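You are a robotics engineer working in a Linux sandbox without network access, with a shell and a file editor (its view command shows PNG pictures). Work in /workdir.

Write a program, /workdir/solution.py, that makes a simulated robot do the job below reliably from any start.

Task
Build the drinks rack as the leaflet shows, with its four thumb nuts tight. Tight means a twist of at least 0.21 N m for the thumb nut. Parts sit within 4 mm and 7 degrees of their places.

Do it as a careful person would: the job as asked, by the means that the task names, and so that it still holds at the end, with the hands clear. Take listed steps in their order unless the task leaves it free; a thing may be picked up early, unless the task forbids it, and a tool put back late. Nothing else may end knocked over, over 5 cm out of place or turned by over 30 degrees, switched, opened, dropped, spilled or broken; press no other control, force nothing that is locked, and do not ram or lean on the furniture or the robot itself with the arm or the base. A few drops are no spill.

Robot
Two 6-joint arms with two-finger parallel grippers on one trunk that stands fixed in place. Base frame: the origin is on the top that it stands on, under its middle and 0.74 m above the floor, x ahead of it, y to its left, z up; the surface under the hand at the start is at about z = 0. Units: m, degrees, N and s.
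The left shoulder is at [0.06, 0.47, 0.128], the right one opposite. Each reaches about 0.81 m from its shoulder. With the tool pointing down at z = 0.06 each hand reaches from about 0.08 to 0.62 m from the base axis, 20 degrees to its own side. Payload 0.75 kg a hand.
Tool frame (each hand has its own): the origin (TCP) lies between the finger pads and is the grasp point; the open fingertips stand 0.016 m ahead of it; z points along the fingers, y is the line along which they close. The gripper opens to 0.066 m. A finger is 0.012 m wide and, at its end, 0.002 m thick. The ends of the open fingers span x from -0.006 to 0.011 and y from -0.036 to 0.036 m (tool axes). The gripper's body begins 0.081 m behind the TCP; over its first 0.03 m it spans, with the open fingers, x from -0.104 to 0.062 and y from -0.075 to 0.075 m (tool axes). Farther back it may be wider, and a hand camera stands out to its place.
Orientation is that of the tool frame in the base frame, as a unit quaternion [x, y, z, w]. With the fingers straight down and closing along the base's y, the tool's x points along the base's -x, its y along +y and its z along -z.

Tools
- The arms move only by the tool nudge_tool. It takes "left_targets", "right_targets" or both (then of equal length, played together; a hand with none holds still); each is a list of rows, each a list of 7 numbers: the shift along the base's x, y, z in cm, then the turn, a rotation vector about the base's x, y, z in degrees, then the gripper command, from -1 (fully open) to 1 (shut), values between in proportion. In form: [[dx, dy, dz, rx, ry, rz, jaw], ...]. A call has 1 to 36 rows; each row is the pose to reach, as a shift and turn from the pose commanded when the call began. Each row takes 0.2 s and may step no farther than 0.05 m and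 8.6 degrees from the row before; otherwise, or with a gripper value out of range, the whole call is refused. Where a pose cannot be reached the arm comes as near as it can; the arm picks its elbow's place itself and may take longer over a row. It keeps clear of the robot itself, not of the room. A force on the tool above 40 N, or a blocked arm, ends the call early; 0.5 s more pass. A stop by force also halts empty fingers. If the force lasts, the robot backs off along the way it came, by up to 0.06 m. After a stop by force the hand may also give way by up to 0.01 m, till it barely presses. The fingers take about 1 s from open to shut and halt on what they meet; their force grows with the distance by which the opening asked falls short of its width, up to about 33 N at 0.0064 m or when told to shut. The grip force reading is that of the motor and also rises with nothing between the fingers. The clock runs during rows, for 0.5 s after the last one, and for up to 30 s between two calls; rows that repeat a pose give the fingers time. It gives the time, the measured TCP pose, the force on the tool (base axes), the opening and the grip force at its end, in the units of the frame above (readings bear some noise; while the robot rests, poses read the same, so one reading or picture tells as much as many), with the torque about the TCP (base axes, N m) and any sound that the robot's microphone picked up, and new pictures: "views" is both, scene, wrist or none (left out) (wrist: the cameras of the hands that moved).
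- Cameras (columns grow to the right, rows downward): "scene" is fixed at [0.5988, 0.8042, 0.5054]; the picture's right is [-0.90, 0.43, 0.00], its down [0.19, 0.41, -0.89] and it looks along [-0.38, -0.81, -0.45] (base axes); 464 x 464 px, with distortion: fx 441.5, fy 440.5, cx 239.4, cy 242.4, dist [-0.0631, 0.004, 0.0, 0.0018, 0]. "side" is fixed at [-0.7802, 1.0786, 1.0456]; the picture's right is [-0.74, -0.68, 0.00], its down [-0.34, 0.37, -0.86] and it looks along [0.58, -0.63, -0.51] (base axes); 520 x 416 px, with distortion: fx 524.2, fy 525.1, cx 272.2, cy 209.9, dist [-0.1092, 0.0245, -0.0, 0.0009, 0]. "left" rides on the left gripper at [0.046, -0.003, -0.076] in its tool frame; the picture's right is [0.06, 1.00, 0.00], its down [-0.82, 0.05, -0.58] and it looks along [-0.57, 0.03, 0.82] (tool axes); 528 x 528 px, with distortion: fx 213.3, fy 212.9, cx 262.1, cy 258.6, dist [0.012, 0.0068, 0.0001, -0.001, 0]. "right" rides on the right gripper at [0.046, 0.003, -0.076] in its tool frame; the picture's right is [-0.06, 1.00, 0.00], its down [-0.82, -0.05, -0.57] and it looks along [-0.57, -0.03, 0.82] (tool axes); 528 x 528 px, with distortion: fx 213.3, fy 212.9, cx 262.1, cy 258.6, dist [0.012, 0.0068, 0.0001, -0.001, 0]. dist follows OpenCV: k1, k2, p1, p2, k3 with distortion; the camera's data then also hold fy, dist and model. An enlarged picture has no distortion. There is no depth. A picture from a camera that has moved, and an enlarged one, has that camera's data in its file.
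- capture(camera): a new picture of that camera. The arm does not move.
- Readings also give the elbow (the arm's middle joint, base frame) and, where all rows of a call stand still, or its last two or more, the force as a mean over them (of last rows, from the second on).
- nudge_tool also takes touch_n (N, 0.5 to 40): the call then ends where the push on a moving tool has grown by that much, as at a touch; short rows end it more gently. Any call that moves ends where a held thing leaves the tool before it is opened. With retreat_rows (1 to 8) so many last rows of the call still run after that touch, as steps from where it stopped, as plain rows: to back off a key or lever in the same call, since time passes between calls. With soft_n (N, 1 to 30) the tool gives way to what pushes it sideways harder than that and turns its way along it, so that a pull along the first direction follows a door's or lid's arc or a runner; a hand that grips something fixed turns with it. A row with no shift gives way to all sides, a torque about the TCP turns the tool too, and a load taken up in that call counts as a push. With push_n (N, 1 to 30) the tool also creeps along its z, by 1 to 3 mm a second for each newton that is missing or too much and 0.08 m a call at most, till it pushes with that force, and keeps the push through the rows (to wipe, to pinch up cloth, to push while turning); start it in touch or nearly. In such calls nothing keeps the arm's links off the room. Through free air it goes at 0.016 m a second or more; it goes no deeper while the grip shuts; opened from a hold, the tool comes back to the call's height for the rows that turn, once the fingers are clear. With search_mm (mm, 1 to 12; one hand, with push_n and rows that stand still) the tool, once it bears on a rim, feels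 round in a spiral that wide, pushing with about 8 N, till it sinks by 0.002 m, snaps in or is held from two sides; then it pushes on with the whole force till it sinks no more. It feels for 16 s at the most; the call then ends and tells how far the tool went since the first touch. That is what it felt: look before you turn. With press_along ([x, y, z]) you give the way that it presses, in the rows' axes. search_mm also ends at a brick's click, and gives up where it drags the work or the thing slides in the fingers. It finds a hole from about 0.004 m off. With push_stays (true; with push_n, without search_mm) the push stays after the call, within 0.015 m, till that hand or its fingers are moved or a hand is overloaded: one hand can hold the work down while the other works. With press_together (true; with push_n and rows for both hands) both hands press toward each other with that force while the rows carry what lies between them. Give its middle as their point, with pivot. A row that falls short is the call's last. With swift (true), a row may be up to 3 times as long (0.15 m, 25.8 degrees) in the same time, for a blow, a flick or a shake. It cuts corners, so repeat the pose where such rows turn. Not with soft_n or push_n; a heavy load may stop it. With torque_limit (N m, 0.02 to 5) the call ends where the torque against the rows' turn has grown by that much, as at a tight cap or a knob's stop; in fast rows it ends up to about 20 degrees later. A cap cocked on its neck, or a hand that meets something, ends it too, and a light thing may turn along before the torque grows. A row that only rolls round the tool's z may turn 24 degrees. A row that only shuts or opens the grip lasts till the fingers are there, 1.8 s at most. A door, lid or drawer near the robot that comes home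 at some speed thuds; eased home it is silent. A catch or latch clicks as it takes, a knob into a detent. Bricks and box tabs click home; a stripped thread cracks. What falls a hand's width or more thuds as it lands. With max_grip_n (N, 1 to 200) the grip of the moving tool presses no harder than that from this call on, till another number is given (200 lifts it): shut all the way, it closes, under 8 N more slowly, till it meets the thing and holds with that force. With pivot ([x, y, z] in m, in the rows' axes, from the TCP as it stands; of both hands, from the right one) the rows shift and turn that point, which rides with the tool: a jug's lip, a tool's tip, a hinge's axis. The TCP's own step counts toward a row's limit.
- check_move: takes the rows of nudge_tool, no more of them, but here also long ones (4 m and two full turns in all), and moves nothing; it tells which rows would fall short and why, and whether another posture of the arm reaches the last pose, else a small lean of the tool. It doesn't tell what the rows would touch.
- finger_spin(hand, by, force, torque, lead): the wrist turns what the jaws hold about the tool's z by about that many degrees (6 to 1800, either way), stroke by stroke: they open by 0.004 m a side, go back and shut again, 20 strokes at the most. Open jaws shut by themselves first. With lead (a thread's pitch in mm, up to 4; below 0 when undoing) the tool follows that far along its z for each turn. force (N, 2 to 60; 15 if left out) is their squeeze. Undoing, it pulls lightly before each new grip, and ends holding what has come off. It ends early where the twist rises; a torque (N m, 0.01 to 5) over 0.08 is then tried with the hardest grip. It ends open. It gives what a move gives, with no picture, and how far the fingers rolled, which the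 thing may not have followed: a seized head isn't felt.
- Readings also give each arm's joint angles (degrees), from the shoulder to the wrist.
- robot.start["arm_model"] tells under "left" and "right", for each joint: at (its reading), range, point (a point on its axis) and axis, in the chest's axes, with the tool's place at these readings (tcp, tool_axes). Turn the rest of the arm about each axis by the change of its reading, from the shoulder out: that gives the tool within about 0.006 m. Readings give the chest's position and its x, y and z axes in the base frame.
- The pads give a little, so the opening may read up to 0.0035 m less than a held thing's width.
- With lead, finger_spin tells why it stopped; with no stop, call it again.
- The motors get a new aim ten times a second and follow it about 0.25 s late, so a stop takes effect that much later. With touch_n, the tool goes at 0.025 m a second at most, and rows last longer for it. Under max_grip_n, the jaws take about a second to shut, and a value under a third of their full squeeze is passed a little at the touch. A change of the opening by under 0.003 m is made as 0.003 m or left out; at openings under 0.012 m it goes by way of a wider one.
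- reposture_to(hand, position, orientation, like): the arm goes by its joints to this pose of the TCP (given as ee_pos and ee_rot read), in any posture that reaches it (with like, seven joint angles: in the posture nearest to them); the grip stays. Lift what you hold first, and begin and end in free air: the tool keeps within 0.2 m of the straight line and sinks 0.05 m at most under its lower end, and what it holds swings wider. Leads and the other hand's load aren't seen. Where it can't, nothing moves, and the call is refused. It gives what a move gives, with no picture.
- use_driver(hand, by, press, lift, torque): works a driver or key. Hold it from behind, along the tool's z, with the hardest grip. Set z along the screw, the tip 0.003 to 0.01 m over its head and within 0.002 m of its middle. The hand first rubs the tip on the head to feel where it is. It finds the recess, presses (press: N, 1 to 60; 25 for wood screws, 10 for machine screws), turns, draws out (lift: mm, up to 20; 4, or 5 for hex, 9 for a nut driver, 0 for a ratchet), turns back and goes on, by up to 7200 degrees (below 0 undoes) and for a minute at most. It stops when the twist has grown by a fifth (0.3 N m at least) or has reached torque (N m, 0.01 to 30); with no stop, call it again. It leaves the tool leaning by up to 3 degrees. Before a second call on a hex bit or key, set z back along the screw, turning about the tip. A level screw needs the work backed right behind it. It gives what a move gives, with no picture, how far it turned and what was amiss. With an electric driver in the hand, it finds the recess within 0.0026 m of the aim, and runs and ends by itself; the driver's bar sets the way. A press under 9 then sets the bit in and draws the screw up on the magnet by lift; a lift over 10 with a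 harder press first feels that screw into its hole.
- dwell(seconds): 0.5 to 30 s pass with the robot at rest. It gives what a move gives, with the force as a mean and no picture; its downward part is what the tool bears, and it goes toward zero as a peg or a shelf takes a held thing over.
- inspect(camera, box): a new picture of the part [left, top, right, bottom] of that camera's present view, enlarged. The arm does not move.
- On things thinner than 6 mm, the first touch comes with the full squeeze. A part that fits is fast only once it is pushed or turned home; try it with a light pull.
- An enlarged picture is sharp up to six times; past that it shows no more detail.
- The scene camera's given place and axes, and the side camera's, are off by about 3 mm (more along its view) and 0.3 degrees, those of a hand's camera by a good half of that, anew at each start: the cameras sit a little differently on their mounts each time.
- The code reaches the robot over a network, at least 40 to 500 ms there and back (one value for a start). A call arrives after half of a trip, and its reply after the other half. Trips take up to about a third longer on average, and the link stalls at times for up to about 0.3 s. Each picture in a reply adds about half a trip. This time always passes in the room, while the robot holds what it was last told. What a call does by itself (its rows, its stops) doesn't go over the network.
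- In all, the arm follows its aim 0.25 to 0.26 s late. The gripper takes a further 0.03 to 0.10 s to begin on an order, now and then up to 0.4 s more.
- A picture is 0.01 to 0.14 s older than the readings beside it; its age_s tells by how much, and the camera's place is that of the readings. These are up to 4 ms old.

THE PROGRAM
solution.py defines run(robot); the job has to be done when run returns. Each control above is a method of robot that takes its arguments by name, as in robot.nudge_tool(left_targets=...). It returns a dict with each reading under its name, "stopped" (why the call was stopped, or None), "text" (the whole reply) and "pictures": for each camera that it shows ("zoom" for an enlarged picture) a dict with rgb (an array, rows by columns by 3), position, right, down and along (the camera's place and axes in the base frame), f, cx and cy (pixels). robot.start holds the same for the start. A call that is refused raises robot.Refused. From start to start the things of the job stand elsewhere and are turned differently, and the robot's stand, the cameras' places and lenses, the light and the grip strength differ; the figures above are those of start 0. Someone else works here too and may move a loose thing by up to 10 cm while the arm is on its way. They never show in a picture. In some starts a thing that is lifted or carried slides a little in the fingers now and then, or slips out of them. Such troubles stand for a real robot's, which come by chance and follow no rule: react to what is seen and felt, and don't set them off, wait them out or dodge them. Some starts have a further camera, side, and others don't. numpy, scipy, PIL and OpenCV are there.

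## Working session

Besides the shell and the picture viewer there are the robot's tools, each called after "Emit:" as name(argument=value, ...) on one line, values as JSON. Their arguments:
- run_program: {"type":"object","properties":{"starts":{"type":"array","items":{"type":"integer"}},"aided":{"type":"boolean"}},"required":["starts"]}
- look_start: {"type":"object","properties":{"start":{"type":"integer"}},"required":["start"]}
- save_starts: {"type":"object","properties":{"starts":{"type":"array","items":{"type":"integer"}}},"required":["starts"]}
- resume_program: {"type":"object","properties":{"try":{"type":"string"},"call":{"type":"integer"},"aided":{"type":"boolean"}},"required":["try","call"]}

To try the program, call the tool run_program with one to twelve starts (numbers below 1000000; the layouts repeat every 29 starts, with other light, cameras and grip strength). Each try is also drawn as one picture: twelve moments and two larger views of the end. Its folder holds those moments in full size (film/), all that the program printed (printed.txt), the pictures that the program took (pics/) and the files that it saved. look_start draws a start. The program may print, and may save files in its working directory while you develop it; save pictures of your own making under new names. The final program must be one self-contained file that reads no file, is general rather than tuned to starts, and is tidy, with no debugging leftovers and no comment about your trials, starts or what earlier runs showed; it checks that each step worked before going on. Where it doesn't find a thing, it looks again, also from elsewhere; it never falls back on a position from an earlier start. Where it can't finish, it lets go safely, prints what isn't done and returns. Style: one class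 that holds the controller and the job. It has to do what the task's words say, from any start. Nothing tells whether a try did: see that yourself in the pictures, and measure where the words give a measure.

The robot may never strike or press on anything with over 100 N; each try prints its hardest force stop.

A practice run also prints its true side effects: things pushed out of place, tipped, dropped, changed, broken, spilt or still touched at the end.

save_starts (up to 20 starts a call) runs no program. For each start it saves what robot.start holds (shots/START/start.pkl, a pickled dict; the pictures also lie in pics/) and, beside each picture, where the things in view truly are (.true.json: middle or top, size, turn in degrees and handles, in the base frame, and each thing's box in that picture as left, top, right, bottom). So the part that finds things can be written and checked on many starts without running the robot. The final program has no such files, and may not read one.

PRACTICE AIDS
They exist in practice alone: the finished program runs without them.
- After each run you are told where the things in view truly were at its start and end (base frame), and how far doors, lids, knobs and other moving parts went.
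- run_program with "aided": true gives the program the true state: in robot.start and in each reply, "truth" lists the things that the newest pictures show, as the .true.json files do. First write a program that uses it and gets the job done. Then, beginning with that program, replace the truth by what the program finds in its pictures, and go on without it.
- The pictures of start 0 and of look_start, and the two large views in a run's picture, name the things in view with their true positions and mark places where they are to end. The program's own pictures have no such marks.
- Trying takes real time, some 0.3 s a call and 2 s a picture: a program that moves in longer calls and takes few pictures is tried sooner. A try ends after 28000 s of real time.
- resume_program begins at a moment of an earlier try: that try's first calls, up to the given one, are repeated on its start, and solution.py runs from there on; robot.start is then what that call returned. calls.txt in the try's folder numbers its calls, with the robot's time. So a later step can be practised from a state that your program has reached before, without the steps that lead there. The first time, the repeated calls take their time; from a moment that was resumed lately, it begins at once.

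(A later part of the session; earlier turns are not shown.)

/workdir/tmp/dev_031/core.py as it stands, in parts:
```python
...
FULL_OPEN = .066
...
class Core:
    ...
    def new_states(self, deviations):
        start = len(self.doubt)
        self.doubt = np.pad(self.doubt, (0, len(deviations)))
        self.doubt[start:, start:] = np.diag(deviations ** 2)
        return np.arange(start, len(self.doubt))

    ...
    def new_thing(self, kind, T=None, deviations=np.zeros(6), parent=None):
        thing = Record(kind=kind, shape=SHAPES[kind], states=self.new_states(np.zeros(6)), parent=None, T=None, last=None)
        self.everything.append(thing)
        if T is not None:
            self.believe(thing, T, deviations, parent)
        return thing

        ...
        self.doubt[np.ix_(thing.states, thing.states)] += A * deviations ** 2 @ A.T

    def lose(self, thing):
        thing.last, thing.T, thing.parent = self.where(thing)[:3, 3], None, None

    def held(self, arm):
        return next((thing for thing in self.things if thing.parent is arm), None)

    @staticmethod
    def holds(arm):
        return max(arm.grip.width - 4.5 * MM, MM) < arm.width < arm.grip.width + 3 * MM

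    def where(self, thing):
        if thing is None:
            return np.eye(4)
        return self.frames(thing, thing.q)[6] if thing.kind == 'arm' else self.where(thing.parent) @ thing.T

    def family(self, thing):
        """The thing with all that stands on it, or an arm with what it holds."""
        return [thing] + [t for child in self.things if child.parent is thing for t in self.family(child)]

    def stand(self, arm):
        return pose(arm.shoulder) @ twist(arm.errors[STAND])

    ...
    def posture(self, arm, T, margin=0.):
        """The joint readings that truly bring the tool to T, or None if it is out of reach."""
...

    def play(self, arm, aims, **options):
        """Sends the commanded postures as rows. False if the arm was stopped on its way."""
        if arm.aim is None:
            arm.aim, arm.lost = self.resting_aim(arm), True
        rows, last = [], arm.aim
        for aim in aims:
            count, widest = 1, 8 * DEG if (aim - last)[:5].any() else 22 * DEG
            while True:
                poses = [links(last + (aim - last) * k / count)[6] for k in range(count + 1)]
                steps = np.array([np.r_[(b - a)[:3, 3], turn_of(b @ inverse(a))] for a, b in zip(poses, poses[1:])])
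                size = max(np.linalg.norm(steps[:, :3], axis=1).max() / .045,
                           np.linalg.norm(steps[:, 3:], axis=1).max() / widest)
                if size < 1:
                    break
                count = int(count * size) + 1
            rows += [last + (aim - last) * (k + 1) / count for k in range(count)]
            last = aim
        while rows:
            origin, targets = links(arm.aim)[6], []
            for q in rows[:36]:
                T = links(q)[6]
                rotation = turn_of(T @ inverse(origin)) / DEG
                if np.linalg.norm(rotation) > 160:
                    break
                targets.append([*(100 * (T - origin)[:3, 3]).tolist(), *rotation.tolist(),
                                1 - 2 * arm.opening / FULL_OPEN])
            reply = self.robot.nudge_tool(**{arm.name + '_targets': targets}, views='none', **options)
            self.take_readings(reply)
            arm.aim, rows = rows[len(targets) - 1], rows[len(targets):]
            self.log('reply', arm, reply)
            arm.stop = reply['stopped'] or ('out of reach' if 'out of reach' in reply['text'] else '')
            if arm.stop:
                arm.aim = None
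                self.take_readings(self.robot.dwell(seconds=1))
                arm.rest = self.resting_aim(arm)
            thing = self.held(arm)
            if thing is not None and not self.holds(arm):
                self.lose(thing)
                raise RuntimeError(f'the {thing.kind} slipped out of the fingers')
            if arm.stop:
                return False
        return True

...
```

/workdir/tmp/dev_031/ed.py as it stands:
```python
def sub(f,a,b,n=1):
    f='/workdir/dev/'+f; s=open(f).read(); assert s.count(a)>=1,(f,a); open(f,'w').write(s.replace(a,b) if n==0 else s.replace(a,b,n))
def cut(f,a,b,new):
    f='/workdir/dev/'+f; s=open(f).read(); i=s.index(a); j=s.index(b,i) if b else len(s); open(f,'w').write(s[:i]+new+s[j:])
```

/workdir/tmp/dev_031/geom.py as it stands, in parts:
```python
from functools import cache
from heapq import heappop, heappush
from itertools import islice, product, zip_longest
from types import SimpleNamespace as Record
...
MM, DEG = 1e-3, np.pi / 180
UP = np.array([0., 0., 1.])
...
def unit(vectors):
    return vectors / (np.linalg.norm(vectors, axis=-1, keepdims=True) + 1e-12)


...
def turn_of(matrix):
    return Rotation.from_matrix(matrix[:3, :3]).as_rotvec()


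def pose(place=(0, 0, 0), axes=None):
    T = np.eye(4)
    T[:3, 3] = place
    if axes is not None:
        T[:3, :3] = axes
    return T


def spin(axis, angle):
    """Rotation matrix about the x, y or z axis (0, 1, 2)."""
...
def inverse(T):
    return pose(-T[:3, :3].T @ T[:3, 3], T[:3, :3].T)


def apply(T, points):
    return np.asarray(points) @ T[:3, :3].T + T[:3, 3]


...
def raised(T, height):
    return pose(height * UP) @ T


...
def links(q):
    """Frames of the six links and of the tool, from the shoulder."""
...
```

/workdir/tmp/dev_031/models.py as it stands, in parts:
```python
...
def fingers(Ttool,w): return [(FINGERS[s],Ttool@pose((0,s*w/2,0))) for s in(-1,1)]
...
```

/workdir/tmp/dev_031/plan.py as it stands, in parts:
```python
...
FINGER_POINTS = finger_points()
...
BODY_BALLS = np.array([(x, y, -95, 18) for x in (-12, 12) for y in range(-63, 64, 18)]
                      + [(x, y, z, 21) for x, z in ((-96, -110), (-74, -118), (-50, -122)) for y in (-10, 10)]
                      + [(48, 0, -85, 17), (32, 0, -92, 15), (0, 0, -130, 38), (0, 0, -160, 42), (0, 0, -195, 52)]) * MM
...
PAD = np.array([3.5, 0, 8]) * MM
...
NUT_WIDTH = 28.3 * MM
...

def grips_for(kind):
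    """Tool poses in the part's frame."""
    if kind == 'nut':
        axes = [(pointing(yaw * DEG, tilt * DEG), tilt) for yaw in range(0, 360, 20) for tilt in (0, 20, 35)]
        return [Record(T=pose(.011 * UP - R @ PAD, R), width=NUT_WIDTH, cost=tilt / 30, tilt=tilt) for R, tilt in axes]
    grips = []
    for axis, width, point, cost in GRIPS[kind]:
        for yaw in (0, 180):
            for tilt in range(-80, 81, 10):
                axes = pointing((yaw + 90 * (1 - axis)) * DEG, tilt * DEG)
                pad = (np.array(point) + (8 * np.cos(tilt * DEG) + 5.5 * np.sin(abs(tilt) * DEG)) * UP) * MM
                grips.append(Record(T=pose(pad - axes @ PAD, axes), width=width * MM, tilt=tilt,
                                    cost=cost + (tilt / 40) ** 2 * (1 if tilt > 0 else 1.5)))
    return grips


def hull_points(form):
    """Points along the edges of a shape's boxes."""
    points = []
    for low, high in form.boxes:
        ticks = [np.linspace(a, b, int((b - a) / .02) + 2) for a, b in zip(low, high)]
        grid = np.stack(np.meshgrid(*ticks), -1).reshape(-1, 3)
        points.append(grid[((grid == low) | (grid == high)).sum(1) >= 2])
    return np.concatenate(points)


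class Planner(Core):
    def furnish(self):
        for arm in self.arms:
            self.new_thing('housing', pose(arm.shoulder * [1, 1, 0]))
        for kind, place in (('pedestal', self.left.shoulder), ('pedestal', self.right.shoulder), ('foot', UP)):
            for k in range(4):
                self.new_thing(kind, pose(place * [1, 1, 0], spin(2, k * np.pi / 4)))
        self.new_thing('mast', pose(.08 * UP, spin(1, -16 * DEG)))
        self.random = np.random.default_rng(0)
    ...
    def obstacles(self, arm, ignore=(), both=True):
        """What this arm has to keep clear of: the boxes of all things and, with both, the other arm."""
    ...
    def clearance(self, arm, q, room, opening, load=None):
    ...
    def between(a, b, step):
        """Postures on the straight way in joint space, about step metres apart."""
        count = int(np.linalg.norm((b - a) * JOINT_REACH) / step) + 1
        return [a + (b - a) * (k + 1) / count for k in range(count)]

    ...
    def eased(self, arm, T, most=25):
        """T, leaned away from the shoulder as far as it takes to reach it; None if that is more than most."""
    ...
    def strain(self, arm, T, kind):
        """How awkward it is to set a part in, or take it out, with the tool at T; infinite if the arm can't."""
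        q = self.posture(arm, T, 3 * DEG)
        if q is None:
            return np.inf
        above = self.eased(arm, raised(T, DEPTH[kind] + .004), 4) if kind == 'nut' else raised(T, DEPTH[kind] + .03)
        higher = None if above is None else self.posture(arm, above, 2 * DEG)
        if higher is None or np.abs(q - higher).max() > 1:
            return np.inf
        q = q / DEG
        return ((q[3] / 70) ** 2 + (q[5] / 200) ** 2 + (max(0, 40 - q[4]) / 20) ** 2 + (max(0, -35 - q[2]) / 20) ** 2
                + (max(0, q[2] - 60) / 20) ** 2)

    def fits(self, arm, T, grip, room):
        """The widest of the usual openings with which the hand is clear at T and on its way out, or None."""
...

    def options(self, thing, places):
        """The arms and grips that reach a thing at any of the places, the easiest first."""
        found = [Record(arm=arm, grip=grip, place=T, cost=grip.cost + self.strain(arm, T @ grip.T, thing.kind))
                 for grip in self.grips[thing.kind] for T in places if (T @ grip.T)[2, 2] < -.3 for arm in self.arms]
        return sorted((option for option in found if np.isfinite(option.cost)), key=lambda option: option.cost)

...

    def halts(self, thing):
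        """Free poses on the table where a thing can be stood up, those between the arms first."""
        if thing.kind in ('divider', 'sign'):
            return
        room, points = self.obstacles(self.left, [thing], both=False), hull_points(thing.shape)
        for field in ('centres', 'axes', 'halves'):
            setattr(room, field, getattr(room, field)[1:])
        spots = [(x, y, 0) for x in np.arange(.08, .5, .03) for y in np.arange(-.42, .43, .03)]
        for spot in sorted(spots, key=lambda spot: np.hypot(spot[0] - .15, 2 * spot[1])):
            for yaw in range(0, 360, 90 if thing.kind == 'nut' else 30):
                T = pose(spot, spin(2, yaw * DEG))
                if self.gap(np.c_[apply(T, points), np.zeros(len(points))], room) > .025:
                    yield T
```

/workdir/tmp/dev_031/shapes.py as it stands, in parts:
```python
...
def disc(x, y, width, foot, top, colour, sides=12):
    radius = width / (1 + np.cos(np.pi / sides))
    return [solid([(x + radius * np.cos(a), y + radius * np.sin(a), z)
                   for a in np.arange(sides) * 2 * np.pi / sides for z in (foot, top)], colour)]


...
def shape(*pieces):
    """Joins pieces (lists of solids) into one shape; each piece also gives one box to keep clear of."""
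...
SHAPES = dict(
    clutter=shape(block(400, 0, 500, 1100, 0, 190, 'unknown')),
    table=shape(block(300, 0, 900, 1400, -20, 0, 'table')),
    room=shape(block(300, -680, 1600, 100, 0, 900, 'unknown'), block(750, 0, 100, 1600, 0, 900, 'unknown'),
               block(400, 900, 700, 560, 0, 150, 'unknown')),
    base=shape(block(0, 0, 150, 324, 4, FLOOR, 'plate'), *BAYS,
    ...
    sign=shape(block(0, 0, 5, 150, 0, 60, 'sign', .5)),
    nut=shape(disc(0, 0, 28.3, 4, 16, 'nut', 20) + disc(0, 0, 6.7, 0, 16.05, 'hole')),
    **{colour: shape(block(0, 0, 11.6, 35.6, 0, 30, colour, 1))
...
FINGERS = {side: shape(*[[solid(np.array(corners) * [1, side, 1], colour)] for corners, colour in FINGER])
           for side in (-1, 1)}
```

```bash
cd /workdir/dev; cat ed.py; cat > /tmp/e1.py <<'E'
from ed import *
# ---- core
sub('geom.py','from functools import cache\n','from contextlib import suppress\nfrom functools import cache\n')
sub('core.py',"""        thing = Record(kind=kind, shape=SHAPES[kind], states=self.new_states(np.zeros(6)), parent=None, T=None, last=None)
""","""        thing = Record(kind=kind, shape=SHAPES[kind], states=self.new_states(np.zeros(6)), parent=None, T=None,
                       last=None, errand=None, fallen=False)
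""")
sub('core.py',"""    def lose(self, thing):
        thing.last, thing.T, thing.parent = self.where(thing)[:3, 3], None, None
""","""    def lose(self, thing, fallen=False):
        thing.last, thing.T, thing.parent = self.where(thing)[:3, 3], None, None
        thing.fallen |= fallen
""")
sub('core.py',"""                self.lose(thing)
                raise RuntimeError(f'the {thing.kind} slipped""","""                self.lose(thing, fallen=True)
                raise RuntimeError(f'the {thing.kind} slipped""")
cut('core.py',"        while rows:\n","            reply = self.robot.nudge_tool","""        while rows:
            targets = list(takewhile(lambda row: np.linalg.norm(row[3:6]) < 160,
                                     self.targets(arm.aim, rows[:36], arm.opening)))
""")
sub('core.py',"    def play(self, arm, aims, **options):",'''    @staticmethod
    def targets(origin, postures, opening):
        """Rows for the robot's tools: the shifts and turns from the posture origin to the postures."""
        origin = links(origin)[6]
        return [[*(100 * (T - origin)[:3, 3]).tolist(), *(turn_of(T @ inverse(origin)) / DEG).tolist(),
                 1 - 2 * opening / FULL_OPEN] for T in (links(q)[6] for q in postures)]

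    def play(self, arm, aims, **options):''')
sub('geom.py','from itertools import islice, product, zip_longest','from itertools import islice, product, takewhile, zip_longest')
sub('shapes.py',"nut=shape(disc(0, 0, 28.3, 4, 16, 'nut', 20) + disc(0, 0, 6.7, 0, 16.05, 'hole')),",
 "nut=shape(disc(0, 0, 28.3, 4, 16, 'nut', 20) + disc(0, 0, 14, 0, 4, 'nut') + disc(0, 0, 6.7, -.05, 16.05, 'hole')),")
# ---- plan
sub('plan.py',"def hull_points(form):",'''def loose_grips(kind, T):
    """Grips from above on a part that lies at T in any way, with the fingertips just over what it lies on."""
    low, high = SHAPES[kind].boxes[0]
    middle, floor = apply(T, (low + high) / 2), apply(T, SHAPES[kind].corners)[:, 2].min()
    ways = [UP, -UP] + [spin(2, yaw * DEG)[0] for yaw in range(0, 360, 30 if kind == 'nut' else 90)]
    grips = []
    for way, tilt, shift in product(ways, (0, 20, -20, 35, -35), (0,) if kind == 'nut' else (0, .28, -.28)):
        width = NUT_WIDTH if kind == 'nut' and not way[2] else np.abs(way) @ (high - low)
        closing = T[:3, :3] @ way
        if width < FULL_OPEN - .004 and abs(closing[2]) < .4:
            across = unit(np.cross(closing, -UP))
            axes = np.c_[across, closing, np.cross(across, closing)] @ spin(1, tilt * DEG)
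            pad = middle + shift * across * (np.abs(across @ T[:3, :3]) @ (high - low))
            pad[2] = max(pad[2], floor + pad_height(tilt) + 1.5 * MM)
            grips.append(Record(T=inverse(T) @ pose(pad - axes @ PAD, axes), width=width, tilt=tilt,
                                cost=(tilt / 30) ** 2 + abs(shift)))
    return grips


def hull_points(form):''')
sub('plan.py',"def grips_for(kind):",'''def pad_height(tilt):
    """How far the middle of the pads is over the fingertips' lowest corner, at a tilt in degrees."""
    return (8 * np.cos(tilt * DEG) + 5.5 * np.sin(abs(tilt) * DEG)) * MM


def grips_for(kind):''')
sub('plan.py',"pad = (np.array(point) + (8 * np.cos(tilt * DEG) + 5.5 * np.sin(abs(tilt) * DEG)) * UP) * MM","pad = np.array(point) * MM + pad_height(tilt) * UP")
sub('plan.py',"""        q = q / DEG
        return ((q[3] / 70) ** 2 + (q[5] / 200) ** 2 + (max(0, 40 - q[4]) / 20) ** 2 + (max(0, -35 - q[2]) / 20) ** 2
                + (max(0, q[2] - 60) / 20) ** 2)
""","""        return awkwardness(q)
""")
sub('plan.py',"class Planner(Core):",'''def awkwardness(q):
    _, _, elbow, forearm, pitch, roll = q / DEG
    return ((forearm / 70) ** 2 + (roll / 200) ** 2 + (max(0, 40 - pitch) / 20) ** 2
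            + (max(0, -35 - elbow, elbow - 60) / 20) ** 2)


def hands_apart(first, second):
    """Whether two hands can grip one part at a time, and each of them come and go with open fingers."""
    for (a, b), back in product(((first, second), (second, first)), (0, .02, .04)):
        T = inverse(b.T) @ a.T @ pose((0, 0, -back))
        finger = np.concatenate([FINGER_POINTS + (0, a.width / 2 + spare, 0) for spare in (0, .009)])
        points = apply(T, np.r_[finger, finger * [1, -1, 1]])
        for side, form in FINGERS.items():
            outside = (points - (0, side * b.width / 2, 0)) @ form.planes[:, :3].T - form.planes[:, 3]
            if np.maximum.reduceat(outside, form.first, 1).min() < 4 * MM:
                return False
        balls = np.r_[np.c_[points, np.zeros(len(points))], np.c_[apply(T, BODY_BALLS[:, :3]), BODY_BALLS[:, 3]]]
        if (cdist(balls[:, :3], BODY_BALLS[:, :3]) - balls[:, 3:] - BODY_BALLS[:, 3]).min() < .02:
            return False
    return True


class Planner(Core):''')
cut('plan.py',"    def options(self, thing, places):","    def halts(self, thing):",'''    def allowed(self, arm, T, opening):
        """Whether the robot lets the hand come as near to its own body as it is at T, and a little nearer."""
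        inward = min(((place - T[:3, 3]) * [1, 1, 0] for place in (arm.shoulder, UP)), key=np.linalg.norm)
        if np.linalg.norm(inward) > .26 or T[2, 3] > .15:
            return True
        poses = [self.eased(arm, pose(.006 * unit(inward)) @ P) for P in (raised(T, .12), T @ pose((0, 0, -.06)), T)]
        if any(P is None for P in poses):
            return False
        origin, postures = arm.q if arm.aim is None else arm.aim, [self.posture(arm, P) for P in poses]
        rows = self.targets(origin, self.between(origin, postures[0], .12) + postures[1:], opening)
        return 'body' not in self.robot.check_move(**{arm.name + '_targets': rows})['text']

    def options(self, thing, places, grips):
        """The arms and grips that reach a thing at any of the places, the easiest first."""
        found = [Record(arm=arm, grip=grip, place=T, cost=grip.cost + self.strain(arm, T @ grip.T, thing.kind))
                 for grip in grips for T in places if (T @ grip.T)[2, 2] < -.3 for arm in self.arms]
        return sorted((option for option in found if np.isfinite(option.cost)), key=lambda option: option.cost)

    def plan(self, thing, goals):
        """How to take a thing to one of the goals or else to a halt on the way, or None.

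        Gives the arm and grip that take it and those that put it; they differ if it has to be stood up."""
        rooms = {arm.name: self.obstacles(arm, [thing], both=False) for arm in self.arms}
        here, grips, checked = self.where(thing), self.grips[thing.kind], {}

        def clear(option, place):
            arm, T = option.arm, place @ option.grip.T
            key = (arm.name, T.tobytes())
            if key not in checked:
                opening = self.fits(arm, T, option.grip, rooms[arm.name])
                checked[key] = opening is not None and self.allowed(arm, T, opening)
            return checked[key]

        def best_clear(options, count):
            return list(islice((option for option in options if clear(option, option.place)), count))

        if here[2, 2] < .7:
            halts = list(islice(self.halts(thing), 24))
            return self.handover(best_clear(self.options(thing, [here], loose_grips(thing.kind, here)), 16),
                                 self.options(thing, halts or goals, grips), clear, bool(halts))
        takes = self.options(thing, [here], grips)
        puts = [put for put in self.options(thing, goals, grips) if thing.kind != 'nut' or put.grip.tilt == 0]
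        pairs = sorted(((take, put) for take in takes for put in puts if take.arm is put.arm and take.grip is put.grip),
                       key=lambda pair: pair[0].cost + pair[1].cost)
        best = next((Record(take=take, put=put, place=put.place, cost=take.cost + put.cost, halt=False)
                     for take, put in pairs if clear(take, here) and clear(put, put.place)), None)
        if best is not None and best.cost < 9:
            return best
        takes, puts = best_clear(takes, 12), best_clear(puts, 12)
        for halt in islice(self.halts(thing), 150 if takes and puts else 0):
            legs = []
            for choices in (takes, puts):
                ranked = sorted(((option.cost + self.strain(option.arm, halt @ option.grip.T, thing.kind), option)
                                 for option in choices), key=lambda entry: entry[0])
                legs.append([entry for entry in ranked if np.isfinite(entry[0])])
            if all(legs) and (best is None or 6 + legs[0][0][0] + legs[1][0][0] < best.cost - .2):
                legs = [next((entry for entry in leg if clear(entry[1], halt)), None) for leg in legs]
                if all(legs) and (best is None or 6 + legs[0][0] + legs[1][0] < best.cost):
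                    take = legs[0][1]
                    best = Record(take=take, put=take, place=halt, cost=6 + legs[0][0] + legs[1][0], halt=True)
        return best

    def handover(self, takes, puts, clear, halt):
        """A plan in which one hand takes a lying thing and holds it out for the other, or None."""
        pairs = sorted(((take, put) for take in takes for put in puts if take.arm is not put.arm),
                       key=lambda pair: pair[0].cost + pair[1].cost)
        apart, plans = {}, []
        for take, put in pairs:
            key = (take.arm.name, id(take.grip), id(put.grip))
            if key not in apart:
                apart[key] = hands_apart(take.grip, put.grip)
            if apart[key] and clear(put, put.place):
                apart[key] = False
                cost, meeting = self.meeting(take, put)
                plans.append(Record(take=take, put=put, meeting=meeting, place=put.place, halt=halt,
                                    cost=12 + take.cost + put.cost + cost))
            if len(plans) > 5 and any(np.isfinite(plan.cost) for plan in plans) or len(plans) > 40:
                break
        return min((plan for plan in plans if np.isfinite(plan.cost)), key=lambda plan: plan.cost, default=None)

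    def meeting(self, *hands):
        """The cost and the pose of the easiest place in the air where both hands can hold a part."""
        best = np.inf, None
        rooms = [self.obstacles(hand.arm, both=False) for hand in hands]
        for axes in Rotation.random(700, self.random).as_matrix():
            T = pose(self.random.uniform((.12, -.12, .14), (.32, .12, .4)), axes)
            postures = [self.posture(hand.arm, T @ hand.grip.T @ pose((0, 0, -back)), 6 * DEG)
                        for hand in hands for back in (0, .08)]
            if all(q is not None for q in postures):
                cost = sum(map(awkwardness, postures)) / 2 + 10 * T[2, 3]
                if cost < best[0] and all(self.clearance(hands[k // 2].arm, q, rooms[k // 2], FULL_OPEN) > .035
                                          for k, q in enumerate(postures)):
                    best = cost, T
        return best

''')
E
python3 /tmp/e1.py; cat ed.py >/dev/null; grep -n "plan\.\(arm\|grip\)" *.py | cut -c1-120
```

```text
def sub(f,a,b,n=1):
    f='/workdir/dev/'+f; s=open(f).read(); assert s.count(a)>=1,(f,a); open(f,'w').write(s.replace(a,b) if n==0 else s.replace(a,b,n))
def cut(f,a,b,new):
    f='/workdir/dev/'+f; s=open(f).read(); i=s.index(a); j=s.index(b,i) if b else len(s); open(f,'w').write(s[:i]+new+s[j:])
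job.py:42:        self.log('PLAN', thing.kind, plan.arm.name, 'tilt', plan.grip.tilt, round(plan.grip.width, 3), round(p
job.py:45:            self.park(self.other(plan.arm))
job.py:46:            self.pick(plan.arm, thing, plan.grip)
job.py:47:            self.put(plan.arm, thing, parent, slot)
job.py:49:            plan.grip.cost += .7
job.py:73:            step.thing, step.arm = thing, plan.arm
```

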